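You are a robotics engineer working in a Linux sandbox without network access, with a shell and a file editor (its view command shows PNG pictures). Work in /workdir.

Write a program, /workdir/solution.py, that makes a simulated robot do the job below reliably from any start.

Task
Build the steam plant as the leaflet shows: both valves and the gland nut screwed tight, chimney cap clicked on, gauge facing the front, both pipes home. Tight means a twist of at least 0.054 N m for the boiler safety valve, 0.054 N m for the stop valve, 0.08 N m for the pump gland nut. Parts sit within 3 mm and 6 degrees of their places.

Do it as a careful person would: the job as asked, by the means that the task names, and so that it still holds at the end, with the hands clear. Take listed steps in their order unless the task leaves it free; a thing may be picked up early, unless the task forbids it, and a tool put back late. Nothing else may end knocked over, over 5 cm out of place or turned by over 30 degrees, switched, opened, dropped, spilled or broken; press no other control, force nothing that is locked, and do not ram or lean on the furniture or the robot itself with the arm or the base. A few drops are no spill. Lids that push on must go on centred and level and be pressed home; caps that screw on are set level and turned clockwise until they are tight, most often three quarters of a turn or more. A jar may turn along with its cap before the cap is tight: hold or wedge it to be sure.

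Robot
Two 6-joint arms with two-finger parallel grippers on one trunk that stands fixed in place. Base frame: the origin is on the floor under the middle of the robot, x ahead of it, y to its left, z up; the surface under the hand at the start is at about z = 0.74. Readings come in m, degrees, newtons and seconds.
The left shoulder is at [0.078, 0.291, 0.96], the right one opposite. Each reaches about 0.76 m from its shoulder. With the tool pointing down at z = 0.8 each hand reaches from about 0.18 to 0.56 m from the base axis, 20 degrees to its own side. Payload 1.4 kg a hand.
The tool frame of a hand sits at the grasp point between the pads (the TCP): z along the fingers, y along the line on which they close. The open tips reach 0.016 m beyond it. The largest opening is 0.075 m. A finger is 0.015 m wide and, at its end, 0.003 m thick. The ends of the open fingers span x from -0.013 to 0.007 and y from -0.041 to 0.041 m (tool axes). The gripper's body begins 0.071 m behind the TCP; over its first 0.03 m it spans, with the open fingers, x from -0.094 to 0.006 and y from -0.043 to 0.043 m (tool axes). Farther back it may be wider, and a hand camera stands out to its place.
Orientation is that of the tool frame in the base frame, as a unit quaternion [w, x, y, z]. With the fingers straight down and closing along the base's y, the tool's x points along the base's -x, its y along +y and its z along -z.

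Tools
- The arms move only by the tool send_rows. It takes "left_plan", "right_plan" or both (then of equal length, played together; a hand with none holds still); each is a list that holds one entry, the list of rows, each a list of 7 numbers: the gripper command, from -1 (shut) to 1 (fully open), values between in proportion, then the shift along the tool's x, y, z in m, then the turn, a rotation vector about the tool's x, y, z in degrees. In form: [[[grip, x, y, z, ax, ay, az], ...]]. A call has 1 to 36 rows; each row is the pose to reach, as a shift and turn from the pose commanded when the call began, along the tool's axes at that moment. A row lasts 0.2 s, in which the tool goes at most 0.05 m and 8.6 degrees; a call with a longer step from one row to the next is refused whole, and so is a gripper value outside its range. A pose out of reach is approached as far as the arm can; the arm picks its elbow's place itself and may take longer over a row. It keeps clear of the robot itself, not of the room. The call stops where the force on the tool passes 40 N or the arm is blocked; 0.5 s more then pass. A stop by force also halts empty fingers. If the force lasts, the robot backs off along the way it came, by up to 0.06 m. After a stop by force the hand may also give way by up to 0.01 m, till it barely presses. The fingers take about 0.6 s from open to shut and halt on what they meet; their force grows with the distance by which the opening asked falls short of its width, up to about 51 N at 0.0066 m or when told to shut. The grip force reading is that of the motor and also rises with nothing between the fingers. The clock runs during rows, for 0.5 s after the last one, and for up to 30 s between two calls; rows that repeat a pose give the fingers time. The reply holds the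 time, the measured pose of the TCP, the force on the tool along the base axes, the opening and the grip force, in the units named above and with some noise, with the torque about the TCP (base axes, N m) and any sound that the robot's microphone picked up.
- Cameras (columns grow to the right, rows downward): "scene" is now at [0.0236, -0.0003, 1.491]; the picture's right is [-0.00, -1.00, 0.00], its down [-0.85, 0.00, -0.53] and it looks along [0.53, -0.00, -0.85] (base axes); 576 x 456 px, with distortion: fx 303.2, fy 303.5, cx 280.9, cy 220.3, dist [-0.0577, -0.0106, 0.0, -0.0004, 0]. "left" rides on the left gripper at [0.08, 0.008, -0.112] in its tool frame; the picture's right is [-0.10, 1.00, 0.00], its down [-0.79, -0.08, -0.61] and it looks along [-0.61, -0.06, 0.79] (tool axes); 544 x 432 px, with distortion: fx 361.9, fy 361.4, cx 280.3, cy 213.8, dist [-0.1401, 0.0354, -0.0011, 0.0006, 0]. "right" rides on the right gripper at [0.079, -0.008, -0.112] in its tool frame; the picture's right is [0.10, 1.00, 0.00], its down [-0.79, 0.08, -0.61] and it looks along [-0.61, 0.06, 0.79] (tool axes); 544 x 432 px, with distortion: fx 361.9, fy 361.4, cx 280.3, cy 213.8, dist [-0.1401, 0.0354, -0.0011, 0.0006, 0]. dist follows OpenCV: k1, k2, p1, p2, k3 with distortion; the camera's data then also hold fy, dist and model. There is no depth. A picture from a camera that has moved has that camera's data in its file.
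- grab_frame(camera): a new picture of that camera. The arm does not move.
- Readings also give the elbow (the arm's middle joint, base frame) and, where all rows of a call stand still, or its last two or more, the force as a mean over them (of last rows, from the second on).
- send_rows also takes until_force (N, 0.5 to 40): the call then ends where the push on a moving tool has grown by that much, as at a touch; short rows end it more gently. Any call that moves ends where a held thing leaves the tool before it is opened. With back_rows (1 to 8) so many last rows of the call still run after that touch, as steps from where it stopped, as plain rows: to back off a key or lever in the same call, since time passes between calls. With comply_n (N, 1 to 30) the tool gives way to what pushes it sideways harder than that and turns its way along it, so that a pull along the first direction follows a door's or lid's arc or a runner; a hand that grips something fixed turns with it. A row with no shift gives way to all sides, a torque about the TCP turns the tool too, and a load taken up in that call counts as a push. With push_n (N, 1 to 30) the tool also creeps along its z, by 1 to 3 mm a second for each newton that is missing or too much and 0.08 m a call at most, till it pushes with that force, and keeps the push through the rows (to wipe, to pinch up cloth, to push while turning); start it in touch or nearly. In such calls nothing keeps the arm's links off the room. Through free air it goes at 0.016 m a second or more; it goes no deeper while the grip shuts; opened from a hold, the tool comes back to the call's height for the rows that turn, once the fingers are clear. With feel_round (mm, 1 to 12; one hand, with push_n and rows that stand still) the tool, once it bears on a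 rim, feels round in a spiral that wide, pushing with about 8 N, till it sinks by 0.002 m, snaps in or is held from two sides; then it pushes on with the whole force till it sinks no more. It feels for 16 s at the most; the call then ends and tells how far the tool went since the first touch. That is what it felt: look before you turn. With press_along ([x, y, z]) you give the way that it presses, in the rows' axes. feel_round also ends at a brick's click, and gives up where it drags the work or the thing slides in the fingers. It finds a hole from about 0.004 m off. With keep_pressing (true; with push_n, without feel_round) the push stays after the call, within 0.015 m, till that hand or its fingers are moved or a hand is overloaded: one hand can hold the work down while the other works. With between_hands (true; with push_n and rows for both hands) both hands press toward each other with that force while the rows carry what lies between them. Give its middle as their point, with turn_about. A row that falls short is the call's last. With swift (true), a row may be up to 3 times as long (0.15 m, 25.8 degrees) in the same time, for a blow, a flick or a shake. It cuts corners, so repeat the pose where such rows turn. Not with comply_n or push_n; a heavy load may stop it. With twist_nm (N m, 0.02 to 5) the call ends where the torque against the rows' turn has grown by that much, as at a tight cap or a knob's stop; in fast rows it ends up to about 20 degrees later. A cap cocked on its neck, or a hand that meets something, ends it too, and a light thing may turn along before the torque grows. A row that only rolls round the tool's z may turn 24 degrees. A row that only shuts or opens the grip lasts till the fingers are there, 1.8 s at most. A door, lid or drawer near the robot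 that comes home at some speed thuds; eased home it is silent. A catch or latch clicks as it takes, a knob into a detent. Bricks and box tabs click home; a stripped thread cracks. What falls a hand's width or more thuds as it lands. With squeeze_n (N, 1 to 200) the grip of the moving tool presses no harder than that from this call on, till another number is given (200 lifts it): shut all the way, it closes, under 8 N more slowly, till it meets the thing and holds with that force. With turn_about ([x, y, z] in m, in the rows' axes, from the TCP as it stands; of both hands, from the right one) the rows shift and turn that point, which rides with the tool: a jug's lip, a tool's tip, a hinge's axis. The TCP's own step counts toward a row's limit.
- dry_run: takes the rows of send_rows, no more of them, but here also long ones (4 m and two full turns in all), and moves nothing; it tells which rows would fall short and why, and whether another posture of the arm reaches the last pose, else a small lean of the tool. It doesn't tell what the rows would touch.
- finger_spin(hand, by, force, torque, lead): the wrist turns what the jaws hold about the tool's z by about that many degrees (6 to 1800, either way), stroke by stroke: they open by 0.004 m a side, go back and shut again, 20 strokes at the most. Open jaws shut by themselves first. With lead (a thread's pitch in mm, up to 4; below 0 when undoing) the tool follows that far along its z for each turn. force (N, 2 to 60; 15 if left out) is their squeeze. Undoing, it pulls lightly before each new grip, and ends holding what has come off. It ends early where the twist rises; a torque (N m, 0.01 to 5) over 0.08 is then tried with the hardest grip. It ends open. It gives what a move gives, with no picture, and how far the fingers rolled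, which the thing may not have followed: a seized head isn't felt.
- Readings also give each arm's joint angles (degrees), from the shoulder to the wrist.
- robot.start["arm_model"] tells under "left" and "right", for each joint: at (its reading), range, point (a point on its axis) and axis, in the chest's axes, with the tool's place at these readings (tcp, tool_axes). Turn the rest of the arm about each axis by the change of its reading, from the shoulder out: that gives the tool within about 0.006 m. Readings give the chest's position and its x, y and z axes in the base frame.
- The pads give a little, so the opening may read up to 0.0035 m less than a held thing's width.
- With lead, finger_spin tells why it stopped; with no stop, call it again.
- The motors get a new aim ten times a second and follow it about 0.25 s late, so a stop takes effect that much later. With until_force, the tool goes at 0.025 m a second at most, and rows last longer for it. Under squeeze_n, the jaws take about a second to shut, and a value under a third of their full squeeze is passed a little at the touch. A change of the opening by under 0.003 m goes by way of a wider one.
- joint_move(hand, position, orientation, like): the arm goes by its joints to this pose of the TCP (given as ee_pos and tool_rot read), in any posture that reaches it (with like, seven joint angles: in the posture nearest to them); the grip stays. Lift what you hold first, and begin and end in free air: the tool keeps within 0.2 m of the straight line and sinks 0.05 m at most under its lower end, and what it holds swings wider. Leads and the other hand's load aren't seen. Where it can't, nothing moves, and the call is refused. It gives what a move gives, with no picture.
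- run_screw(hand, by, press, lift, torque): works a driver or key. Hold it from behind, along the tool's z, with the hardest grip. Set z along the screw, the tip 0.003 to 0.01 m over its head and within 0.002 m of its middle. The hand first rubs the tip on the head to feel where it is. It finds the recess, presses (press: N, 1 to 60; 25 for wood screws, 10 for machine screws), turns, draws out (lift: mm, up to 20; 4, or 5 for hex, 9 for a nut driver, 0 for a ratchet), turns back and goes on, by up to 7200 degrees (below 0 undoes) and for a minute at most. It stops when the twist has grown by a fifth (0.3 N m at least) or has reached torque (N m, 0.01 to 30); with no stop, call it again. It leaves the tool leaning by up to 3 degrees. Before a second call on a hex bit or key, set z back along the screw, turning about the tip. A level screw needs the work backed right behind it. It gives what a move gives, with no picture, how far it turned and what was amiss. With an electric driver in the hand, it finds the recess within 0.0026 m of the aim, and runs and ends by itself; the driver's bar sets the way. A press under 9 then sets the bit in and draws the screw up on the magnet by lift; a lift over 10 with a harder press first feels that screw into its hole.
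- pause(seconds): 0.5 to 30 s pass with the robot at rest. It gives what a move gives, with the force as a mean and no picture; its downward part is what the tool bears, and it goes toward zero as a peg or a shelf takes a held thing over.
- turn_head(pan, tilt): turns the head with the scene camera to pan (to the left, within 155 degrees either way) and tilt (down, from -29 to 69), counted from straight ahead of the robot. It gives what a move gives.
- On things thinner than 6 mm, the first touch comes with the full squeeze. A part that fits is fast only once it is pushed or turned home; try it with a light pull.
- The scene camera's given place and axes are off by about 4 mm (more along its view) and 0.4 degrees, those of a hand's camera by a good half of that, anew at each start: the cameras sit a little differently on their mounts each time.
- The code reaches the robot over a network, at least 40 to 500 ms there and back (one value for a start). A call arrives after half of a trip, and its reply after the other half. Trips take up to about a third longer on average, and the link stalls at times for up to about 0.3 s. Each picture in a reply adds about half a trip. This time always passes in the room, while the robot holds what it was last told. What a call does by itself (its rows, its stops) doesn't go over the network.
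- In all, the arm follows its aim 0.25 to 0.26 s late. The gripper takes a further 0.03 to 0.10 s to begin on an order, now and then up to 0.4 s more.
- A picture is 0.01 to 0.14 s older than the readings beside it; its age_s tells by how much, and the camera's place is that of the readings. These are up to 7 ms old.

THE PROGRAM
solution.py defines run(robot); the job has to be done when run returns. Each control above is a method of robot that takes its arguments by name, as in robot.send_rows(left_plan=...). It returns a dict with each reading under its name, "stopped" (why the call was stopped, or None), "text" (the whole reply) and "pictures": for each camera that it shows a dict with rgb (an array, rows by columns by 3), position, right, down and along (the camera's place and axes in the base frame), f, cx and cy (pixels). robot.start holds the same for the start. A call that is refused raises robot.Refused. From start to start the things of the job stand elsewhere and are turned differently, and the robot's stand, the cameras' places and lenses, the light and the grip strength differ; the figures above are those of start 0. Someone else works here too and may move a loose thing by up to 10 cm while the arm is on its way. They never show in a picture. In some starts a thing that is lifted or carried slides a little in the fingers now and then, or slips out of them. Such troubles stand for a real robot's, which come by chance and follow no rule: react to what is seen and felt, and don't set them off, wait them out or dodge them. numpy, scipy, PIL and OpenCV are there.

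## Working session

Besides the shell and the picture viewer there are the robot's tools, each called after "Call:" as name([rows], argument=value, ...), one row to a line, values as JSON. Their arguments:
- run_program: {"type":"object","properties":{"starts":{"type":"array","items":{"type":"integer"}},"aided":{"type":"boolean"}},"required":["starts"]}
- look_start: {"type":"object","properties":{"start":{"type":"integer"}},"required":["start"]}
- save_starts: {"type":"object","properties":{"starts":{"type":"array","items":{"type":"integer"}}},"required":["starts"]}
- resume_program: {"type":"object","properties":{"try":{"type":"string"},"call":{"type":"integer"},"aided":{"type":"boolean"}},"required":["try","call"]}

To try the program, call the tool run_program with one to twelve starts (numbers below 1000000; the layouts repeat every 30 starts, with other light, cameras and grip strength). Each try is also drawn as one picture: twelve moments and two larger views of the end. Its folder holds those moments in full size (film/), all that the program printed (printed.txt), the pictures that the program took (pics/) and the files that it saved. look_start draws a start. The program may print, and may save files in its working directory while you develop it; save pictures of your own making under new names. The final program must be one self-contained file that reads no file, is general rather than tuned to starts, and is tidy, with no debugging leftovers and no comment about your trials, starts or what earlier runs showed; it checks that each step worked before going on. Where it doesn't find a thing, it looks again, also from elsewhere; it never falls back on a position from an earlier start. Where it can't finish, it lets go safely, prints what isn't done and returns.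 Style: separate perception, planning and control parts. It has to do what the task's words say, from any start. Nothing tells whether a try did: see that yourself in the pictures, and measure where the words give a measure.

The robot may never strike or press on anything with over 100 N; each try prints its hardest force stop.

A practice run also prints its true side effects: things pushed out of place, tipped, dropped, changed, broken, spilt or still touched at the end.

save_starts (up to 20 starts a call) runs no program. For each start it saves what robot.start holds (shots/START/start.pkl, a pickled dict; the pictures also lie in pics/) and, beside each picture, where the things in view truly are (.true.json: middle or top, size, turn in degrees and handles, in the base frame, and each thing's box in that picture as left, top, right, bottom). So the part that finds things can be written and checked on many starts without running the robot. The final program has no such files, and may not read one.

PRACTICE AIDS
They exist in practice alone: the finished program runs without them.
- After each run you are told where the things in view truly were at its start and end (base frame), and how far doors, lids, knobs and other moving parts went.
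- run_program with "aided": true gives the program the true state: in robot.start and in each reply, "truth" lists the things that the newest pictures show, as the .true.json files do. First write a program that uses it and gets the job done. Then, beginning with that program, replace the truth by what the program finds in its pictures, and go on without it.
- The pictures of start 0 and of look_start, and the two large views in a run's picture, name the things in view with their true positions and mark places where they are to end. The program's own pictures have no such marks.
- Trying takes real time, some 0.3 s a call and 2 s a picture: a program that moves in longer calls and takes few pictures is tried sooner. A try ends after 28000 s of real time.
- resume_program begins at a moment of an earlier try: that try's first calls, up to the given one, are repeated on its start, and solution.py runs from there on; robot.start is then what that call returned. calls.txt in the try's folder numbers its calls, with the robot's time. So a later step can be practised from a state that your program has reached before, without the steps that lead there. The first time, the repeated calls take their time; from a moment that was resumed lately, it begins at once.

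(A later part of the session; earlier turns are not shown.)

```bash
cd /workdir; cat src/26_scene.py src/28_search.py
```

```text
# =============================================================================
# Perception: the scene
# =============================================================================

TABLE_HEIGHT = 0.74
BOARD_TOP = TABLE_HEIGHT + 9 * MM
BOARD, BEDPLATE, LEAFLET = board_shape(), bedplate_shape(), leaflet_shape()
HOLDER, CUP = holder_shape(), cup_shape()
BEDPLATE_ON_BOARD = shift(0.3 * MM, 35.5 * MM, 9 * MM)
LEAFLET_BY_BOARD = shift(y=0.23)
HOLDERS_ON_BOARD = {"gauge": [(-64.6, -99.6)], "wide pipe": [(-8.7, -99.8), (39.4, -99.8)],
                    "narrow pipe": [(93.4, -99.8), (127.5, -99.8)], "safety valve": [(-200, -30.5)],
                    "ram": [(190.5, 115.3)]}


def find_bedplate(view):
    """The pose of the red patch that is most like the bedplate in size."""
    red, green, blue = np.moveaxis(np.float32(view.image), 2, 0)
    mask = np.uint8((red > 1.9 * green) & (red > 1.6 * blue) & (red > 30))
    mask = cv2.morphologyEx(mask, cv2.MORPH_OPEN, np.ones((3, 3)))
    size, level = (BEDPLATE.high - BEDPLATE.low)[:2], BOARD_TOP + 7 * MM
    best, least = None, 0.08
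    for contour in cv2.findContours(mask, cv2.RETR_EXTERNAL, cv2.CHAIN_APPROX_NONE)[0]:
        corners = np.float32(view.on_level(contour[:, 0], level)[:, :2])
        centre, sides, angle = cv2.minAreaRect(corners)
        miss = abs(np.sort(sides)[::-1] - size).sum()
        if miss < least:
            yaw = (angle * DEG + (np.pi / 2 if sides[0] < sides[1] else 0)) % np.pi - np.pi
            best, least = pose(rotation(UP * yaw), (*centre, BOARD_TOP)), miss
    return best


class Scene:
    """The board with what is fixed to it, the leaflet, and the parts as last seen."""

    def __init__(self, bedplate_pose):
        self.board = Body("board", BOARD, bedplate_pose @ inverse(BEDPLATE_ON_BOARD))
        self.bedplate = Body("bedplate", BEDPLATE, BEDPLATE_ON_BOARD, self.board)
        self.leaflet = Body("leaflet", LEAFLET, LEAFLET_BY_BOARD, self.board)
        self.holders = [Body("holder", CUP if name == "ram" else HOLDER,
                             shift(x * MM, y * MM, 9 * MM), self.board)
                        for name, places in HOLDERS_ON_BOARD.items() for x, y in places]
        self.table = None
        self.parts, self.seated = {}, []

    @classmethod
    def from_overview(cls, view):
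        place = find_bedplate(view)
        if place is None:
            return None
        scene = cls(place)
        scene.board.loosen(information([0.02, 0.02, 1e-5], [1e-5, 1e-5, 5 * DEG]))
        pairs = [(view, scene.board), (view, scene.bedplate)]
        outlines, _ = fit(pairs, [view, scene.board])
        if outlines[pairs[1]].support() < 0.4:
            return None
        scene.find_leaflet(view)
        scene.find_table(view)
        return scene

    def find_leaflet(self, view):
        """Slides the leaflet's outline over the picture, at a few headings, and fits the best."""
        trials = []
        for yaw in np.arange(-12, 13, 3) * DEG:
            self.leaflet.local = LEAFLET_BY_BOARD @ turn(UP, yaw)
            outline = Outline(view, self.leaflet)
            score = outline.slide(50, 2)
            foot = self.leaflet.world[:3, 3]
            step = view.on_level(view.project(foot) + best_shift(score), TABLE_HEIGHT)[0] - foot
            trials.append((score.max(), inverse(self.board.world) @ shift(*step) @ self.leaflet.world))
        self.leaflet.local = max(trials, key=lambda trial: trial[0])[1]
        self.leaflet.loosen(information([0.02, 0.02, 1e-5], [1e-5, 1e-5, 3 * DEG]))
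        fit([(view, self.leaflet)], [self.leaflet], spreads=(3, 2, 1))
        view.forget()

    def find_table(self, view):
        """The outline of the wooden top around the board."""
        wood = likelihood(tones(view.image) - self.mat_tone(view), *TONES[TABLE]) > 30
        wood = cv2.morphologyEx(np.uint8(wood), cv2.MORPH_OPEN, np.ones((5, 5)))
        places = [carry(self.board.world, BOARD.hull * 1.2)]
        for contour in cv2.findContours(wood, cv2.RETR_EXTERNAL, cv2.CHAIN_APPROX_SIMPLE)[0]:
            rim = view.on_level(contour[:, 0], TABLE_HEIGHT)
            if self.inset(rim, self.board).max() > -0.05:
                places.append(rim)
        self.table = ConvexHull(np.vstack(places)[:, :2]).equations

    def mat_tone(self, view):
        """The board's colour in a picture, by which the other colours are judged."""
        spots = carry(self.board.world, BOARD.skin[BOARD.skin_normal[:, 2] > 0.9])
        spots = spots[view.sees(spots, [self.bedplate])]
        if len(spots) < 15:
            return tones(USUAL_MAT)
        return tones(np.median(view.sample(view.project(spots)[None])[0], 0))

    def ground(self, places, ramp=1e-4):
        """The height of the table, the board or the bedplate under places."""
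        height = np.full(places.shape[:-1], TABLE_HEIGHT)
        for body, thickness in (self.board, 9 * MM), (self.bedplate, 8 * MM):
            height += thickness * np.clip(0.5 + self.inset(places, body) / ramp, 0, 1)
        return height

    def in_holder(self, name):
        """The pose of a part that stands in the holder made for it."""
        middle = np.mean(HOLDERS_ON_BOARD[name], 0) * MM
        return self.board.world @ shift(*middle, 12 * MM)

    def base_of(self, kind):
        return self.bedplate if kind.base == "bedplate" else self.parts[kind.base]

    def seat_of(self, kind):
        return self.base_of(kind).world @ kind.seat_pose

    def seat_like(self, kind, place):
        """Of the poses that put a part on its seat, the one nearest to a place."""
        seat = self.seat_of(kind)
        if kind.symmetry == ROUND:
            return spun_like(seat, place)
        return max((seat @ twin for twin in kind.twins), key=lambda twin: twin[:3, 0] @ place[:3, 0])

    def near_seat(self, body):
        offset = (body.world - self.seat_of(KINDS[body.name]))[:3, 3]
        return np.hypot(*offset[:2]) < 10 * MM and offset[2] > -5 * MM

    def is_seated(self, kind):
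        return self.parts.get(kind.name) in self.seated

    def attach(self, kind):
        """Notes that a part is on its seat."""
        body = self.parts[kind.name]
        body.parent, body.local = self.base_of(kind), kind.seat_pose
        self.seated.append(body)

    def detach(self, body):
        """Notes that a part stands where it is by itself."""
        body.local, body.parent = body.world, None
        if body in self.seated:
            self.seated.remove(body)

    def holder_under(self, point):
        return next((holder for holder in self.holders
                     if np.linalg.norm((point - holder.middle)[:2]) < 7 * MM), None)

    def lift_for(self, body):
        """How far a part must rise to come free of where it rests."""
        if self.near_seat(body):
            return 15 * MM + KINDS[body.name].rim
        points = carry(body.world, body.shape.hull)
        holder = self.holder_under(points[points[:, 2].argmin()])
        return 15 * MM + (holder.shape.high[2] if holder else 0)

    def set_down(self, shape, place):
        """A pose raised or lowered till the part rests on the ground or in a holder."""
        points = carry(place, shape.skin if place[2, 2] < 0.999 else shape.hull)
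        lowest = points[points[:, 2].argmin()]
        if self.holder_under(lowest):
            return shift(z=BOARD_TOP + 3 * MM - lowest[2]) @ place
        return shift(z=(self.ground(points) - points[:, 2]).max()) @ place

    @staticmethod
    def inset(places, body):
        """How far inside a plate's rim the places lie."""
        local = (places[..., :2] - body.world[:2, 3]) @ body.world[:2, :2]
        return (body.shape.high[:2] - abs(local)).min(-1)

    @property
    def fixtures(self):
        return [self.board, self.bedplate] + self.holders

    def bodies(self, without=()):
        return [body for body in self.fixtures + list(self.parts.values()) if body not in without]

    def landmarks(self, view):
        return [(view, body) for body in self.fixtures + self.seated if view.may_show(body)]

    def register(self, view):
        """Finds the camera's true pose from the landmarks. Returns whether they bear it out."""
        pairs, others = self.landmarks(view), self.bodies()
        before = np.linalg.inv(view.info)
        doubt = view.focal[0] * np.sqrt(np.diag(before)[[3, 4]].max() + np.diag(before)[:2].max() / 0.1)
        if doubt > 3:
            self.aim_roughly(view, pairs, int(min(4 * doubt, MAP_MARGIN)))
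        spreads = (6, 4, 2, 1, 0.7) if doubt > 3 else (2.5, 1, 0.7)
        outlines, (after,) = fit(pairs, [view], others, spreads)
        counts = np.array([len(outline) for outline in outlines.values()])
        correction = twist_between(view.prior, view.local)
        good = (counts.sum() > 60 and correction @ view.info @ correction < 45
                and np.average([o.support() for o in outlines.values()], weights=counts) > 0.4)
        if good:
            view.learn(before, correction, after)
            view.loosen(np.linalg.inv(after))
        else:
            view.local = view.prior.copy()
        return good

    def aim_roughly(self, view, pairs, reach):
        """Turns the camera by the shift of the picture that best lays the edges onto it."""
        outlines = [Outline(*pair, self.bodies(), spacing=3) for pair in pairs]
        scores = [outline.slide(reach, 3) for outline in outlines if len(outline)]
        if scores:
            right, down = best_shift(sum(scores)) / view.focal
            view.local = view.local @ pose(rotation([down, -right, 0]))
        view.forget()

# =============================================================================
# Perception: finding the parts
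# =============================================================================

VOXEL, LAYER, LAYERS = 4 * MM, 5 * MM, 18
LEAST_QUALITY = 0.55


def shown_share(view, body, others):
    points = carry(body.world, body.shape.skin[::len(body.shape.skin) // 16])
    return view.sees(points, others).mean() if view.may_show(body) else 0.0


def best_views(views, body, others, count):
    """Views that show the body large and from different sides."""
    sights = np.array([view.world[:3, 3] - body.middle for view in views])
    worth = np.array([shown_share(view, body, others) * view.focal[0] for view in views])
    worth, chosen = worth / np.linalg.norm(sights, axis=1), []
    while len(chosen) < count and worth.max() > 0:
        chosen.append(views[worth.argmax()])
        worth *= np.minimum(angle_between(sights, sights[worth.argmax()]) / (40 * DEG), 1) ** 0.5
        worth[views.index(chosen[-1])] = 0
    return chosen


def neighbours(body, bodies, reach=0.12):
    return [other for other in bodies if other.name != body.name
            and np.linalg.norm(other.middle - body.middle) < reach + other.shape.radius < 0.3]


def edge_support(outlines):
    outlines = list(outlines)
    return sum(o.support() * len(o) for o in outlines) / (sum(map(len, outlines)) + 10)


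def loosen_on_floor(scene, body, distance, angle):
    """Rests a body on the ground and frees it to slide, turn and roll; over a step it may also lean."""
    level = np.ptp(scene.ground(carry(body.world, body.shape.hull))) < MM
    upright = level and body.local[2, 2] > np.cos(8 * DEG) and not scene.holder_under(body.local[:3, 3])
    if upright:
        body.local = pose(align(body.local[:3, 2], UP) @ body.local[:3, :3], body.local[:3, 3])
    body.local = scene.set_down(body.shape, body.local)
    axis, lean = body.local[:3, 2], 0.7 * DEG if upright else 2 * DEG if level else angle
    info = information([distance, distance, MM if level else 2 * MM], 1.0)
    info[3:, 3:] = np.linalg.inv(angle ** 2 * (np.outer(UP, UP) + np.outer(axis, axis)) + lean ** 2 * np.eye(3))
    body.loosen_about(body.middle, info)


class Judge:
    """Fits resting parts to registered views and rates the outcome by edges and colours."""

    def __init__(self, scene, views):
        self.scene, self.views = scene, views
        self.evidence = {view: colour_evidence(view, scene) for view in views}

    def colour_match(self, body, views, others):
        """The mean evidence over what the views show of a body."""
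        shape, world = body.shape, body.world
        sample = slice(None, None, len(shape.skin) // 200 + 1)
        normals = shape.skin_normal[sample] @ world[:3, :3].T
        points = carry(world, shape.skin[sample]) + 0.4 * MM * normals
        total, weights = 0.0, 1e-9
        for view in views:
            sight = view.world[:3, 3] - points
            weight = dot(normals, unit(sight)) / np.linalg.norm(sight, axis=1)
            index = np.flatnonzero(weight > 0)
            index = index[view.sees(points[index], others + [body])]
            u, v = np.int32(view.project(points[index]).T + 0.5)
            total += self.evidence[view][v, u, shape.material[sample][index]] @ weight[index]
            weights += weight[index].sum()
        return total / weights / ODDS_SCALE

    def rate(self, body, outlines, others):
        gap = abs(self.scene.set_down(body.shape, body.local) - body.local)[2, 3]
        colours = self.colour_match(body, [outline.view for outline in outlines], others)
        body.quality = (edge_support(outlines) + 0.15 * colours - 0.02 * max(gap / MM - 2, 0)
                        + 0.04 * np.clip(body.local[2, 2] * 2, -1, 1))

    def try_pose(self, kind, place, views, others, stages, rated=None):
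        """Fits a part from a first pose; the body's quality tells how good it looks in the first views."""
        body = Body(kind.name, kind.shape, place)
        for spreads in stages:
            loosen_on_floor(self.scene, body, 6 * MM, 15 * DEG)
            outlines, _ = fit([(view, body) for view in views], [body], others, spreads, rounds=3)
        self.rate(body, list(outlines.values())[:rated], others)
        return body

    def follow(self, body):
        """The part as the first view shows it, at or near the pose that it was last seen in."""
        others, trials = neighbours(body, self.scene.bodies()), []
        for step in np.r_[0, 9 * MM * np.exp(2j * np.pi * np.arange(6) / 6)]:
            trials.append(self.try_pose(KINDS[body.name], shift(step.real, step.imag) @ body.local,
                                        self.views, others, [(5, 2.5), (1.5, 1, 0.7)], rated=1))
            if trials[0].quality > 0.75:
                break
        best = by_quality(trials)[0]
        return best if best.quality > trials[0].quality + 0.08 else trials[0]

    def variants(self, kind, place):
        """Poses that are easily mistaken for this one: spun, end for end, or leaning off the board."""
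        middle = carry(place, kind.shape.middle)
        spins = np.arange(0, 360 / kind.symmetry, 30) * DEG if kind.symmetry else [0]
        ends = [place] if place[2, 2] > 0.8 else [
            place, turn(UP if place[2, 2] > -0.8 else X_AXIS, np.pi, middle) @ place]
        places = [end @ turn(UP, spin) for end in ends for spin in spins]
        inset = [self.scene.inset(middle + step * MM, self.scene.board) for step in np.eye(3)]
        if abs(inset[2]) < kind.shape.radius and place[2, 2] > 0.8:
            level = turn(unit(cross(place[:3, 2], UP)), angle_between(place[:3, 2], UP), middle) @ place
            steepest = np.arctan2(18 * MM, np.ptp(kind.shape.hull[:, 1]))
            hinge = cross(unit(np.subtract(inset, inset[2])), UP)
            places += [turn(hinge, share * steepest, middle) @ level for share in (0, 0.5, 0.9)]
        return places

    def best_of(self, kind, places):
        """The best-looking body from first poses at one site, or None if the site is hidden."""
        probe = Body(kind.name, kind.shape, places[0])
        others = neighbours(probe, self.scene.bodies())
        views = best_views(self.views, probe, others, 4)
        if not views or max(shown_share(view, probe, others) for view in views) < 0.4:
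            return None
        rough = lambda starts: by_quality(
            self.try_pose(kind, place, views[:2], others, [(5, 2.5)]) for place in starts)
        firsts = rough(places)
        seconds = by_quality(rough(self.variants(kind, firsts[0].local)) + firsts[1:])
        return by_quality(self.try_pose(kind, body.local, views, others, [(3, 1.5), (1, 0.7)])
                          for body in seconds[:3])[0]


def by_quality(bodies):
    return sorted((body for body in bodies if body), key=lambda body: -body.quality)


class Finder(Judge):
    """Searches a patch of the table for parts."""

    def __init__(self, scene, views, low, high):
        super().__init__(scene, views)
        self.grid = np.stack(np.meshgrid(*map(np.arange, low, high, [VOXEL] * 2), indexing="ij"), -1)
        self.floor = scene.ground(self.grid, ramp=30 * MM)
        self.volume = self.gather_volume()
        behind = carry(inverse(scene.leaflet.world), np.dstack([self.grid, self.floor]))
        self.taken = (behind[..., 1] > -5 * MM) & (abs(behind[..., 0]) < LEAFLET.high[0])
        self.taken |= (self.grid @ scene.table[:, :2].T + scene.table[:, 2]).max(-1) > 10 * MM

    def gather_volume(self):
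        """The views' mean evidence, by material, layer above the floor and place."""
        known = self.scene.holders + list(self.scene.parts.values())
        masks = {view: open_pixels(view, known) for view in self.views}
        volume = np.zeros((len(PART_MATERIALS), LAYERS) + self.floor.shape, np.float32)
        for layer in range(LAYERS):
            points = np.dstack([self.grid, self.floor + (layer + 0.5) * LAYER]).reshape(-1, 3)
            total, weights = np.zeros((len(points), len(volume)), np.float32), np.full(len(points), 0.5)
            for view in self.views:
                local = carry(inverse(view.world), points)
                index = np.flatnonzero(abs(local[:, :2]).max(1) < local[:, 2])
                pixels = view.pixels(local[index])
                inside = view.contains(pixels)
                index, (u, v) = index[inside], np.int32(pixels[inside].T + 0.5)
                weight = masks[view][v, u] * np.minimum(0.3 / local[index, 2], 1)
                total[index] += self.evidence[view][v, u] * np.float32(weight[:, None] / ODDS_SCALE)
                weights[index] += weight
            volume[:, layer] = (total.T / weights).reshape((-1,) + self.floor.shape)
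        return volume

    def exclude(self, body):
        """Keeps other parts out of the room that a body takes up."""
        points = carry(body.world, body.shape.skin)
        mask = np.zeros(self.floor.shape, np.uint8)
        cells = np.int32((points[:, :2] - self.grid[0, 0]) / VOXEL + 0.5)
        cv2.fillConvexPoly(mask, cv2.convexHull(cells[:, ::-1].copy()), 1)
        self.volume[:, :, mask > 0] = np.minimum(self.volume[:, :, mask > 0], -1)

    def colour_scores(self, shape, place):
        """The mean evidence for a part in this attitude, at every place of the grid."""
        shown = np.flatnonzero(shape.skin_normal @ place[2, :3] > -0.5)
        sample = np.random.default_rng(0).choice(shown, 90)
        points = carry(place, shape.skin[sample])
        layers = np.int32(points[:, 2] / LAYER).clip(0, LAYERS - 1)
        cells, pad = np.int32(np.round(points[:, :2] / VOXEL)), 20
        rows, columns = self.floor.shape
        score = np.zeros((rows + 2 * pad, columns + 2 * pad), np.float32)
        for material, layer, (i, j) in zip(shape.material[sample], layers, pad - cells):
            score[i:i + rows, j:j + columns] += self.volume[material, layer] + 2
        return score[pad:-pad, pad:-pad] / len(sample) - 2

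    def sites(self, kind):
        """Likely poses of a part, grouped by place, the best first."""
        attitudes = [place for rest in resting_poses(kind) for place in turned_poses(kind, rest, 20 * DEG)]
        found = []
        for place in attitudes:
            score = self.colour_scores(kind.shape, place) - 9 * self.taken + 0.15 * place[2, 2]
            for _ in range(5):
                i, j = np.unravel_index(score.argmax(), score.shape)
                found.append((score[i, j], shift(*self.grid[i, j], self.floor[i, j]) @ place))
                score[max(i - 6, 0):i + 7, max(j - 6, 0):j + 7] = -9
        sites = []
        for score, place in sorted(found, key=lambda entry: -entry[0]):
            middle = carry(place, kind.shape.middle)
            site = next((site for site in sites if np.linalg.norm(site[0] - middle) < 25 * MM), None)
            if site is None and score > -1.2:
                sites.append((middle, [place]))
            elif site is not None and len(site[1]) < 8:
                site[1].append(place)
        return [places for _, places in sites[:8]]

    def find(self, kind):
        """The best-looking pose of a part, or None if nothing looks like it."""
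        sites = self.sites(kind)
        if kind.name in HOLDERS_ON_BOARD:
            sites.insert(1, [self.scene.in_holder(kind.name)])
        found = []
        for count, places in enumerate(sites, 1):
            found = by_quality(found + [self.best_of(kind, places)])
            if found and found[0].quality > 1.05 - 0.07 * count:
                break
        return found[0] if found and found[0].quality > LEAST_QUALITY else None
```

```bash
cd /workdir; cat src/30_arm.py src/32_space.py src/34_route.py
```

```text
# =============================================================================
# Planning: the model of an arm
# =============================================================================

JOINT_AXES = (2, 1, 1, 1, 0, 2)
LINKS = np.array([(20, 0, 0), (0, 0, 264), (245, 0, 60), (0, 0, -74), (0, 0, 0),
                  (-44, 0, -166.3)]) * MM
FLIP = np.diag([-1.0, 1.0, -1.0])
UPPER_ARM, FOREARM = np.linalg.norm(LINKS[1]), np.linalg.norm(LINKS[2])
FOREARM_SLANT = np.arctan2(LINKS[2, 0], LINKS[2, 2])
MASSES = (0, 1.47, 1.0, 0, 0.85, 0.9)
MASS_SHARES = (0, 0.5, 0.5, 0, 0, 0.4)
COMPLIANCE = np.array([0, 0.04, 0.02, 0.34, 1.33, 0]) * DEG
LEAST_ELBOW_BEND = 16 * DEG

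# The errors of an arm: its stand (6), its joints' zeros (6) and its camera's mount (6).
STAND, ZEROS, MOUNT = slice(0, 6), slice(6, 12), slice(12, 18)
ERROR_MEAN = np.r_[0, 0, 0, 0, -0.95 * DEG, 0, np.zeros(6), 0, 0, 0, -0.3 * DEG, 0, 0]
ERROR_SPREAD = np.r_[np.array([9, 6, 5]) * MM, np.array([0.3, 0.5, 0.4]) * DEG,
                     np.array([0.4, 0.4, 0.6, 2.3, 2.3, 2.6]) * DEG,
                     np.full(3, 2.5 * MM), np.full(3, 0.25 * DEG)]


def axis_rotations(axis, angles):
    out = np.zeros(np.shape(angles) + (3, 3))
    i, j = (axis + 1) % 3, (axis + 2) % 3
    out[..., axis, axis] = 1
    out[..., i, i] = out[..., j, j] = np.cos(angles)
    out[..., j, i] = np.sin(angles)
    out[..., i, j] = -out[..., j, i]
    return out


def forward(base, angles):
    """The tool's poses, the joints' places (the TCP last) and their axes, for joint angles."""
    angles = np.asarray(angles)
    rot = np.broadcast_to(base[:3, :3], angles.shape[:-1] + (3, 3))
    places, axes = [np.broadcast_to(base[:3, 3], angles.shape[:-1] + (3,))], []
    for joint, (axis, link) in enumerate(zip(JOINT_AXES, LINKS)):
        axes.append(rot[..., axis])
        rot = rot @ axis_rotations(axis, angles[..., joint])
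        places.append(places[-1] + rot @ link)
    tool = np.zeros(angles.shape[:-1] + (4, 4))
    tool[..., :3, :3], tool[..., :3, 3], tool[..., 3, 3] = rot @ FLIP, places[-1], 1
    return tool, np.stack(places, -2), np.stack(axes, -2)


def backward(base, tools):
    """The elbow-up joint angles for tool poses; beyond reach the elbow is straight."""
    local = inverse(base) @ tools
    rot = local[..., :3, :3] @ FLIP
    wrist = local[..., :3, 3] - rot @ LINKS[5]
    yaw = np.arctan2(wrist[..., 1], wrist[..., 0])
    rot = axis_rotations(2, -yaw) @ rot
    lean = np.arctan2(rot[..., 0, 2], rot[..., 2, 2])
    out = np.hypot(wrist[..., 0], wrist[..., 1]) - LINKS[3, 2] * np.sin(lean) - LINKS[0, 0]
    up = wrist[..., 2] - LINKS[3, 2] * np.cos(lean)
    bend = np.arccos(np.clip((out ** 2 + up ** 2 - UPPER_ARM ** 2 - FOREARM ** 2)
                             / (2 * UPPER_ARM * FOREARM), -1, 1))
    shoulder = np.arctan2(out, up) - np.arctan2(FOREARM * np.sin(bend),
                                                UPPER_ARM + FOREARM * np.cos(bend))
    elbow = bend - FOREARM_SLANT
    return np.stack([yaw, shoulder, elbow, lean - shoulder - elbow,
                     -np.arcsin(np.clip(rot[..., 1, 2], -1, 1)),
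                     np.arctan2(rot[..., 1, 0], rot[..., 1, 1])], -1)


def sag(angles):
    """How far the weight of the arm bends each joint past its motor."""
    _, places, axes = forward(np.eye(4), angles)
    centres = places[..., :-1, :] + np.diff(places, axis=-2) * np.array(MASS_SHARES)[:, None]
    weights = 9.81 * np.array(MASSES)[:, None]
    moment = np.cumsum((centres * weights)[..., ::-1, :], -2)[..., ::-1, :]
    lever = moment - places[..., :-1, :] * np.cumsum(weights[::-1], 0)[::-1]
    return COMPLIANCE * dot(cross(lever, -UP), axes)


def quaternion_pose(position, quaternion):
    return pose(Rotation.from_quat(np.roll(quaternion, -1)).as_matrix(), position)


def camera_pose(picture):
    axes = np.array([picture["right"], picture["down"], picture["along"]]).T
    return pose(Rotation.from_matrix(axes).as_matrix(), picture["position"])


class ArmModel:
    """An arm as its motors read it, and the estimate of how the true arm differs from that."""

    def __init__(self, side, start):
        self.side = side
        model = start["arm_model"][side]
        chest = camera_pose(dict(zip(("right", "down", "along"), start["chest axes"]),
                                 position=start["chest position"]))
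        self.base = chest @ shift(*model["point"][0][:2], model["point"][1][2])
        ends = [self.angles(readings) for readings in np.transpose(model["range"])]
        self.low, self.high = np.minimum(*ends), np.maximum(*ends)
        self.low[2] = LEAST_ELBOW_BEND - FOREARM_SLANT
        self.mount = inverse(self.read_pose(start)) @ camera_pose(start["pictures"][side])
        self.error, self.covariance = ERROR_MEAN.copy(), np.diag(ERROR_SPREAD ** 2)

    def angles(self, readings):
        sign = 1 if self.side == "left" else -1
        return ((np.delete(readings, 2) - [0, 0, 90, 90, 90, 0]) * [-sign, 1, 1, 1, sign, sign]) * DEG

    def read_pose(self, reply):
        return quaternion_pose(reply[self.side + "_ee_pos"], reply[self.side + "_tool_rot"])

    def read_angles(self, reply):
        """The joint angles, refined by the more finely rounded tool position."""
        angles = self.angles(reply[self.side + "_joint angles"])
        tool, places, axes = forward(self.base, angles)
        lever = cross(axes, places[-1] - places[:-1]).T
        miss = reply[self.side + "_ee_pos"] - tool[:3, 3]
        return angles + lever.T @ np.linalg.solve(lever @ lever.T + 0.005 * np.eye(3), miss)

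    def chain(self, angles, error=None):
        error = self.error if error is None else error
        return forward(self.base @ twist_to_pose(error[STAND]), angles + error[ZEROS] + sag(angles))

    def tool(self, angles):
        """The true pose of the tool at these motor angles."""
        return self.chain(angles)[0]

    def solve(self, tools, exact=True):
        """The motor angles that truly bring the tool to these poses."""
        angles = backward(self.base @ twist_to_pose(self.error[STAND]), tools)
        return angles - self.error[ZEROS] - (sag(angles) if exact else 0)

    def leeway(self, angles):
        """The distance to the nearest joint limit; below zero a pose is out of reach."""
        low = self.low - self.error[ZEROS] * [0, 0, 1, 0, 0, 0]
        return np.minimum(angles - low, self.high - angles).min(-1)

    def camera_mount(self, error=None):
        return self.mount @ twist_to_pose((self.error if error is None else error)[MOUNT])

    def camera(self, angles, error=None):
        return self.chain(angles, error)[0] @ self.camera_mount(error)

    def expect(self, predict):
        """A pose that depends on the errors, its derivative by them and its covariance."""
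        centre, step = predict(self.error), 1e-5
        jacobian = np.transpose([twist_between(centre, predict(self.error + step * one)) / step
                                 for one in np.eye(len(self.error))])
        return centre, jacobian, jacobian @ self.covariance @ jacobian.T

    def learn(self, jacobian, spread, correction, remaining):
        """Takes in a pose that a fit moved by correction, from covariance spread to remaining."""
        gain = self.covariance @ jacobian.T @ np.linalg.inv(spread)
        self.error = self.error + gain @ correction
        self.covariance = self.covariance - gain @ (spread - remaining) @ gain.T

# =============================================================================
# Planning: free space and paths
# =============================================================================

CELL = 1.5 * MM
MAP_LOW, MAP_SIZE = np.array([0.15, -0.75]), np.array([620, 1040])
MARGINS = np.array([0, 1, 2, 4, 8, 14]) * CELL
TRANSIT_MARGIN, CRUISE = MARGINS[-1], 0.1
FINGERS = {side: finger_shape(side) for side in (1, -1)}
SLIDERS = {side: slider_shape(side) for side in (1, -1)}
PALM, CAMERA = palm_shape(), camera_shape()
LINK_RADII = np.array([70, 70, 70, 55, 58, 58, 58, 65]) * MM
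GRIPPER_BALLS = np.array([(-44, 0, -166, 68), (-44, 0, -125, 45), (-70, 30, -78, 36), (-70, -30, -78, 36),
                          (-15, 30, -78, 42), (-15, -30, -78, 42), (-25, 0, -35, 45), (0, 0, -5, 38),
                          (40, 0, -118, 15), (87, 0, -121, 22)]) * MM
ARM_GAP, STAND_GAP = 20 * MM, 8 * MM


def thinned(points, step):
    return points[np.unique(np.floor(points / step), axis=0, return_index=True)[1]]


def padded(shape):
    return thinned(shape.skin + 4 * MM * shape.skin_normal, 14 * MM)


FINGER_CLOUD = np.vstack([FINGERS[1].hull, thinned(FINGERS[1].skin[FINGERS[1].skin[:, 2] > -0.02], 5 * MM),
                          thinned(FINGERS[1].skin[FINGERS[1].skin[:, 2] <= -0.02], 10 * MM)])
PALM_CLOUD, CAMERA_CLOUD, SLIDER_CLOUD = padded(PALM), padded(CAMERA), padded(SLIDERS[1])


def gripper_cloud(model, opening):
    """Points on the gripper and its camera, in the tool frame."""
    half = np.vstack([FINGER_CLOUD, SLIDER_CLOUD[SLIDER_CLOUD[:, 1] > 0]]) + Y_AXIS * opening / 2
    return np.vstack([half, half * [1, -1, 1], PALM_CLOUD, carry(model.mount, CAMERA_CLOUD)])


def gripper_balls(tools):
    return GRIPPER_BALLS[:, :3] @ np.swapaxes(tools[..., :3, :3], -1, -2) + tools[..., None, :3, 3]


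def arm_balls(model, angles):
    """Centres and radii of balls that enclose an arm."""
    tool, places, _ = model.chain(angles)
    links = [places[..., i, :] * (1 - share) + places[..., i + 1, :] * share
             for i in (1, 2) for share in (0.25, 0.5, 0.75, 1)]
    return np.concatenate([np.stack(links, -2), gripper_balls(tool)], -2), np.r_[LINK_RADII, GRIPPER_BALLS[:, 3]]


def stand_gap(model, tools):
    """The least distance between a gripper and the robot's stand: its plate and the arm's column."""
    x, y, z = np.moveaxis(gripper_balls(tools) - model.base[:3, 3], -1, 0)
    plate = np.hypot((x - 0.1).clip(0), (z + 0.098).clip(0))
    column = np.sqrt(x ** 2 + y ** 2 + (z + 0.035).clip(0) ** 2) - 0.085
    return (np.minimum(plate, column) - GRIPPER_BALLS[:, 3]).min(-1)


def arm_gap(model, angles, other_model, other_angles):
    """The least distance between two arms."""
    (ours, our_radii), (theirs, their_radii) = arm_balls(model, angles), arm_balls(other_model, other_angles)
    apart = np.linalg.norm(ours[..., None, :] - theirs, axis=-1)
    return (apart - our_radii[:, None] - their_radii).min((-1, -2))


class Space:
    """Height maps of the things on the table, grown by each of the margins."""

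    def __init__(self, scene, without=()):
        self.things = scene.holders + [scene.leaflet] + [b for b in scene.parts.values() if b not in without]
        pins = BEDPLATE.skin[BEDPLATE.skin[:, 2] > 8 * MM]
        points = np.vstack([carry(body.world, body.shape.skin) for body in self.things]
                           + [carry(scene.bedplate.world, pins)])
        heights = np.zeros(MAP_SIZE, np.float32)
        np.maximum.at(heights.reshape(-1), self.cells(points), points[:, 2])
        self.maps = []
        for step in np.round(np.diff(MARGINS) / CELL).astype(int):
            disc = cv2.getStructuringElement(cv2.MORPH_ELLIPSE, (2 * step + 1,) * 2)
            heights = cv2.dilate(heights, disc) + np.float32(step * CELL)
            self.maps.append(heights.reshape(-1))
        grid = np.stack(np.meshgrid(*map(np.arange, MAP_SIZE // 2), indexing="ij"), -1) * 2 * CELL
        floor = cv2.dilate(np.float32(scene.ground(grid + MAP_LOW + CELL)), np.ones((3, 3)))
        self.floor = np.kron(floor, np.ones((2, 2), np.float32)).reshape(-1)

    @staticmethod
    def cells(points):
        row, column = (np.int32((points[..., i] - MAP_LOW[i]) / CELL).clip(0, MAP_SIZE[i] - 1) for i in (0, 1))
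        return row * MAP_SIZE[1] + column

    def measure(self, poses, cloud):
        """For each pose of a point cloud, the margin it keeps from things and its height over the floor."""
        margins, heights = [np.zeros(0)], [np.zeros(0)]
        for first in range(0, len(poses), 300):
            batch = np.float32(poses[first:first + 300])
            points = np.float32(cloud) @ np.swapaxes(batch[:, :3, :3], 1, 2) + batch[:, None, :3, 3]
            cells, z = self.cells(points).reshape(-1), points[..., 2].reshape(-1)
            level, near = np.full(len(batch), len(self.maps)), np.arange(len(z))
            for i in reversed(range(len(self.maps))):
                near = near[z[near] < self.maps[i][cells[near]]]
                level[near // len(cloud)] = i
            margins.append(MARGINS[level])
            heights.append((z - self.floor[cells]).reshape(len(batch), -1).min(1))
        return np.concatenate(margins), np.concatenate(heights)

    def room(self, poses, cloud):
        return np.minimum(*self.measure(poses, cloud))


def fine_path(corners, step=1.5 * DEG):
    return np.vstack([corners[0]] + [np.linspace(a, b, int(abs(b - a).max() / step) + 2)[1:]
                                     for a, b in zip(corners, corners[1:])])


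def plan_path(space, model, start, goal, cloud, other_model, other_angles):
    """Joint angles that lead from start to goal clear of things and of the other arm, or None."""
    ends = np.array([start, goal])
    end_tools = model.tool(ends)
    end_room, end_height = (np.maximum(value, 0) - MM for value in space.measure(end_tools, cloud))
    least_gap = min(ARM_GAP, arm_gap(model, ends, other_model, other_angles).min() - 5 * MM)
    least_stand_gap = min(STAND_GAP, stand_gap(model, end_tools).min() - 3 * MM)

    def clear(corners):
        path = fine_path(corners)
        tools = model.tool(path)
        apart = tools[:, None, :3, 3] - end_tools[:, :3, 3]
        away = np.linalg.norm(apart, axis=2) + 0.1 * abs(path[:, None] - ends).max(2) - 0.02
        aside = np.linalg.norm(apart[..., :2], axis=2) - 0.04
        room, height = space.measure(tools, cloud)
        return ((room >= (end_room + 0.2 * away.clip(0)).min(1).clip(max=TRANSIT_MARGIN - MM)).all()
                and (height > (end_height * 0.7 + 0.6 * aside.clip(0)).min(1).clip(max=CRUISE)).all()
                and stand_gap(model, tools).min() > least_stand_gap
                and arm_gap(model, path, other_model, other_angles).min() > least_gap)

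    def raised(angles):
        """The arm lifted by its shoulder, and drawn in by its elbow."""
        options = [angles + np.array([0, -up - pull, pull, -0.3 * pull, 0, 0]) * DEG
                   for up, pull in ((0, 0), (5, 0), (10, 0), (18, 0), (28, 0), (8, 15), (15, 25), (25, 30))]
        return [via for via in options[1:] if model.leeway(via) > DEG and clear([angles, via])] + [angles]

    routes = [[start, a, b, goal] for a, b in itertools.product(raised(start), raised(goal))]
    routes.sort(key=lambda route: abs(np.diff(route, axis=0)[:, :4]).max(1).sum())
    for route in routes:
        if clear(route[1:3]):
            return fine_path(route)
    rng = np.random.default_rng(0)
    for _ in range(150):
        route = list(routes[rng.integers(len(routes))])
        route.insert(2, ends.mean(0) + rng.normal([0, -25, 10, 0, 0, 0], 20) * DEG)
        if model.leeway(route[2]) > DEG and clear(route[1:4]):
            return fine_path(route)
    return None

# =============================================================================
# Planning: grasps, and routes from grasp to grasp
# =============================================================================

WIDEST = 75 * MM
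JAW_PLAY = 6 * MM
SHALLOWEST = 13
PAD_X = -2 * MM
BACK_OFF = 30 * MM
HOVER = 14 * MM
SPINS, PITCHES = np.arange(0, 360, 15), np.arange(-180, 180, 10)
ROOM_COST = (np.inf, 3.0, 1.2, 0.4, 0.1, 0.0)
TRANSFER_COST, BARRED_COST = 3.0, 5.0
FIRST_STROKE = 45 * DEG


def open_for(width, play=JAW_PLAY):
    return np.minimum(width + 2 * play, WIDEST)


def levelled(place):
    """A round part's pose, spun about its axis till its y is level."""
    return place @ turn(UP, heading(place[2, :2]))


class Grasps:
    """The tool's poses on a part. Those of one family hold it alike, as it is round."""

    def __init__(self, kind):
        poses, rows, families = [], [], {}
        skin = thinned(kind.shape.skin, 3 * MM)
        for grip in kind.grips:
            frame = pose(basis(grip.axis), np.array(grip.at) * MM)
            depths = np.linspace(grip.depth, SHALLOWEST, 3 if grip.depth < 9 else 2)
            for spin, pitch, depth in itertools.product(grip.spins or SPINS, PITCHES, depths):
                tool = frame @ pose(tool_rotation(spin * DEG, pitch * DEG)) @ shift(-PAD_X, 0, -depth * MM)
                if self.fits(carry(inverse(tool), skin), grip.width * MM):
                    key = (id(grip), pitch, depth, spin * (kind.symmetry != ROUND))
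                    poses.append(tool)
                    rows.append((grip.width * MM, grip.cost + 0.2 * (depth - grip.depth),
                                 families.setdefault(key, len(families))))
        self.poses, (self.width, self.cost, self.family) = np.array(poses), np.array(rows).T

    def add_held(self, kind, tool, width):
        """Adds the grasp in which a hand now holds the part, as a family of its own."""
        spins = SPINS * DEG if kind.symmetry == ROUND else [0]
        self.poses = np.vstack([self.poses, [turn(UP, spin) @ tool for spin in spins]])
        self.width, self.cost, self.family = (
            np.r_[column, np.full(len(spins), value)] for column, value in (
                (self.width, width), (self.cost, 3.0), (self.family, self.family.max() + 1)))

    @staticmethod
    def fits(points, width):
        """Whether the jaws close on the part and nothing else of it is in the gripper's way."""
        x, y, z = points[:, 0] / MM, abs(points[:, 1]) / MM, points[:, 2] / MM
        back = np.interp(z, (-55, -13, 16), (-63, -31, -9))
        outer = open_for(width) / 2 / MM + np.interp(z, (-55, -13, 16), (26, 9, 5))
        finger = (z < 17.5) & (x > back) & (x < 9) & (y > width / 2 / MM + 1.2) & (y < outer)
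        return not (finger | (z < -58) & (x < 12)).any()


@dataclass
class Station:
    """A pose where a part may be picked or put; it is entered from lift above."""
    place: np.ndarray
    lift: float = 15 * MM
    entry: float = 0.0
    cost: float = 0.0
    final: bool = False
    stroke: float = 0.0
    play: float = JAW_PLAY
    prices: np.ndarray = None
    checked: bool = False


@dataclass
class Leg:
    """One transfer: a hand, the tool's poses on the part at either end, and where the part goes."""
    hand: object
    pick: np.ndarray
    put: np.ndarray
    width: float
    origin: Station
    station: Station


def posture_cost(model, angles, tools):
    leeway = model.leeway(angles) / DEG
    cost = (2 * (1 - leeway / 16).clip(0) ** 2 + (angles[..., 4] / (55 * DEG)) ** 2
            + 0.5 * (angles[..., 5] / (100 * DEG)) ** 2)
    return np.where((leeway > 3) & (stand_gap(model, tools) > STAND_GAP), cost, np.inf)


def room_cost(space, tools, cloud):
    margin, height = space.measure(tools, cloud)
    return np.where(height > 0.8 * MM, np.take(ROOM_COST, np.searchsorted(MARGINS, margin)), np.inf)


class Router:
    """Finds the cheapest chain of transfers that takes a part to its seat."""

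    def __init__(self, scene, hands, kind, barred=()):
        self.scene, self.hands, self.kind, self.barred = scene, hands, kind, barred
        self.grasps = Grasps(kind)

    def seats(self):
        kind = self.kind
        seat = self.scene.seat_of(kind) @ shift(z=kind.shy * MM)
        return [Station(seat @ twin, kind.rim - kind.shy * MM + HOVER, kind.entry * MM, final=True,
                        play=kind.play * MM, stroke=FIRST_STROKE * (kind.thread > 0))
                for twin in kind.twins]

    def stopovers(self, body, space):
        """Where the part could be put down to be gripped anew: free spots of the board, or its holder."""
        kind, scene = self.kind, self.scene
        rests = resting_poses(kind)
        stations, attitudes = [], turned_poses(kind, rests[0], 30 * DEG) * kind.stands
        if body.world[2, 2] < 0.7 and len(rests) > 1:
            lying = [rest for rest in rests if abs(rest[2, 2]) < 0.7] or rests[1:]
            nearest = max(lying, key=lambda rest: rest[2, :3] @ body.world[2, :3])
            attitudes += turned_poses(kind, nearest, 30 * DEG)
        if kind.name in HOLDERS_ON_BOARD and not kind.stands:
            depth = (CUP if kind.name == "ram" else HOLDER).high[2] - 3 * MM
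            headings = np.arange(0, 360, 180 if kind.symmetry == 2 else 15 if kind.symmetry else 360)
            stations += [Station(scene.in_holder(kind.name) @ turn(UP, angle * DEG), depth + HOVER,
                                 depth, cost=1.5) for angle in headings]
        for spot, cost in self.free_spots(space):
            stations += [Station(shift(*spot) @ attitude, cost=cost + (attitude[2, 2] < 0.9))
                         for attitude in attitudes]
        return stations

    def free_spots(self, space):
        reach = np.ptp(self.kind.shape.hull, axis=0)[:2 if self.kind.stands else 3].max() / 2
        grid = np.array(list(itertools.product(np.arange(-34, 35), np.arange(-14, 15), [0.9]))) * 0.01
        spots = carry(self.scene.board.world, grid)
        spots = spots[(self.scene.inset(spots, self.scene.board) > reach + 8 * MM)
                      & (self.scene.inset(spots, self.scene.bedplate) < -reach - 8 * MM)]
        things = np.vstack([carry(body.world, body.shape.skin[::4]) for body in space.things])
        free = cKDTree(things[:, :2]).query(spots[:, :2])[0] - reach
        chosen = []
        while free.max() > 12 * MM and len(chosen) < 14:
            best = np.argmax(free.clip(max=0.045) - 0.1 * spots[:, 0] * (free > 12 * MM) + (free > 12 * MM))
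            chosen.append((spots[best], 30 * max(0.04 - free[best], 0)))
            free[np.linalg.norm(spots - spots[best], axis=1) < 0.07] = 0
        return chosen

    def price(self, station):
        """The cost of each grasp at a station for each hand, as far as the arm's reach decides."""
        tools = station.place @ self.grasps.poses
        lean = np.arccos(-tools[:, 2, 2].clip(-1, 1))
        station.prices = np.full((len(self.hands), len(tools)), np.inf)
        for hand, prices in zip(self.hands, station.prices):
            index = np.flatnonzero((lean < 92 * DEG) & (tools[:, 2, 3] + 0.2 * tools[:, 2, 0] > 0.6))
            prices[index] = self.grasps.cost[index] / 2 + station.cost / 2 + (
                (lean[index] / (50 * DEG)) ** 2 * (1 if station.entry else 0.3))
            for moved in self.sweep(station, tools):
                index = index[np.isfinite(prices[index])]
                angles = hand.model.solve(moved[index], exact=False)
                prices[index] += posture_cost(hand.model, angles, moved[index]) / 3
        for hand, tool in self.barred:
            alike = ((tools[:, :3, :3] * tool[:3, :3]).sum((1, 2)) > 2.8) & (
                np.linalg.norm(tools[:, :3, 3] - tool[:3, 3], axis=1) < 25 * MM)
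            station.prices[self.hands.index(hand), alike] += BARRED_COST

    @staticmethod
    def sweep(station, tools):
        poses = [tools, tools @ shift(z=-BACK_OFF), shift(z=station.lift) @ tools]
        if station.stroke:
            poses.append(turn(UP, -station.stroke, station.place[:3, 3]) @ tools)
        return poses

    def check(self, station, space):
        """Adds to a station's prices what the things around it cost."""
        tools = station.place @ self.grasps.poses
        for (hand, prices), width in itertools.product(zip(self.hands, station.prices),
                                                       np.unique(self.grasps.width)):
            cloud = gripper_cloud(hand.model, open_for(width, station.play))
            worst = np.zeros(len(tools))
            for moved in self.sweep(station, tools)[::-1]:
                index = np.flatnonzero(np.isfinite(prices + worst) & (self.grasps.width == width))
                worst[index] = np.maximum(worst[index], room_cost(space, moved[index], cloud))
            prices += worst
        station.checked = True

    def cheapest(self, stations):
        """The cheapest chain from the first station to a seat, as (hand, family, station) steps."""
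        order = np.argsort(self.grasps.family, kind="stable")
        starts = np.flatnonzero(np.diff(self.grasps.family[order], prepend=-1))
        prices = np.array([np.minimum.reduceat(station.prices[:, order], starts, axis=1).ravel()
                           for station in stations])
        value = np.array([0 if station.final else np.inf for station in stations])
        for _ in range(4):
            onward = prices[1:] + value[1:, None] + TRANSFER_COST
            value = np.minimum(value, (prices + onward.min(0)).min(1))
        chain, here = [], 0
        while np.isfinite(value[0]) and not stations[here].final and len(chain) < 4:
            choice = np.argmin(prices[here] + onward.min(0))
            here = 1 + onward[:, choice].argmin()
            chain.append((*divmod(choice, len(starts)), stations[here]))
        return value[0], chain

    def origin(self, body, space):
        """The station that a route starts from; a held part has only the grasp that it is in."""
        holder = next((hand for hand in self.hands if hand.load is body), None)
        if holder:
            self.grasps.add_held(self.kind, inverse(body.local), holder.load_width)
            held = np.outer([hand is holder for hand in self.hands], self.grasps.family == self.grasps.family[-1])
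            return Station(body.world, prices=np.where(held, 0, np.inf))
        if self.kind.symmetry == ROUND:
            body.local = levelled(body.local)
        station = Station(body.world, self.scene.lift_for(body),
                          play=self.kind.play * MM if self.scene.near_seat(body) else JAW_PLAY)
        self.price(station)
        self.check(station, space)
        return station

    def first_leg(self, body):
        """The first transfer of the cheapest route, or None if there is no route."""
        space = Space(self.scene, [body])
        stations = [self.origin(body, space)] + self.seats()
        for station in stations[1:]:
            self.price(station)
            self.check(station, space)
        cost, chain = self.cheapest(stations)
        if cost > 2.4 * TRANSFER_COST:
            for station in self.stopovers(body, space):
                self.price(station)
                stations.append(station)
            cost, chain = self.cheapest(stations)
            while any(not station.checked for _, _, station in chain):
                for _, _, station in chain:
                    if not station.checked:
                        self.check(station, space)
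                cost, chain = self.cheapest(stations)
        self.last = cost, chain, stations
        if not chain:
            return None
        hand, family, station = chain[0]
        pick, put = (np.argmin(end.prices[hand] + np.where(self.grasps.family == family, 0, np.inf))
                     for end in (stations[0], station))
        return Leg(self.hands[hand], self.grasps.poses[pick], self.grasps.poses[put],
                   self.grasps.width[pick], stations[0], station)
```

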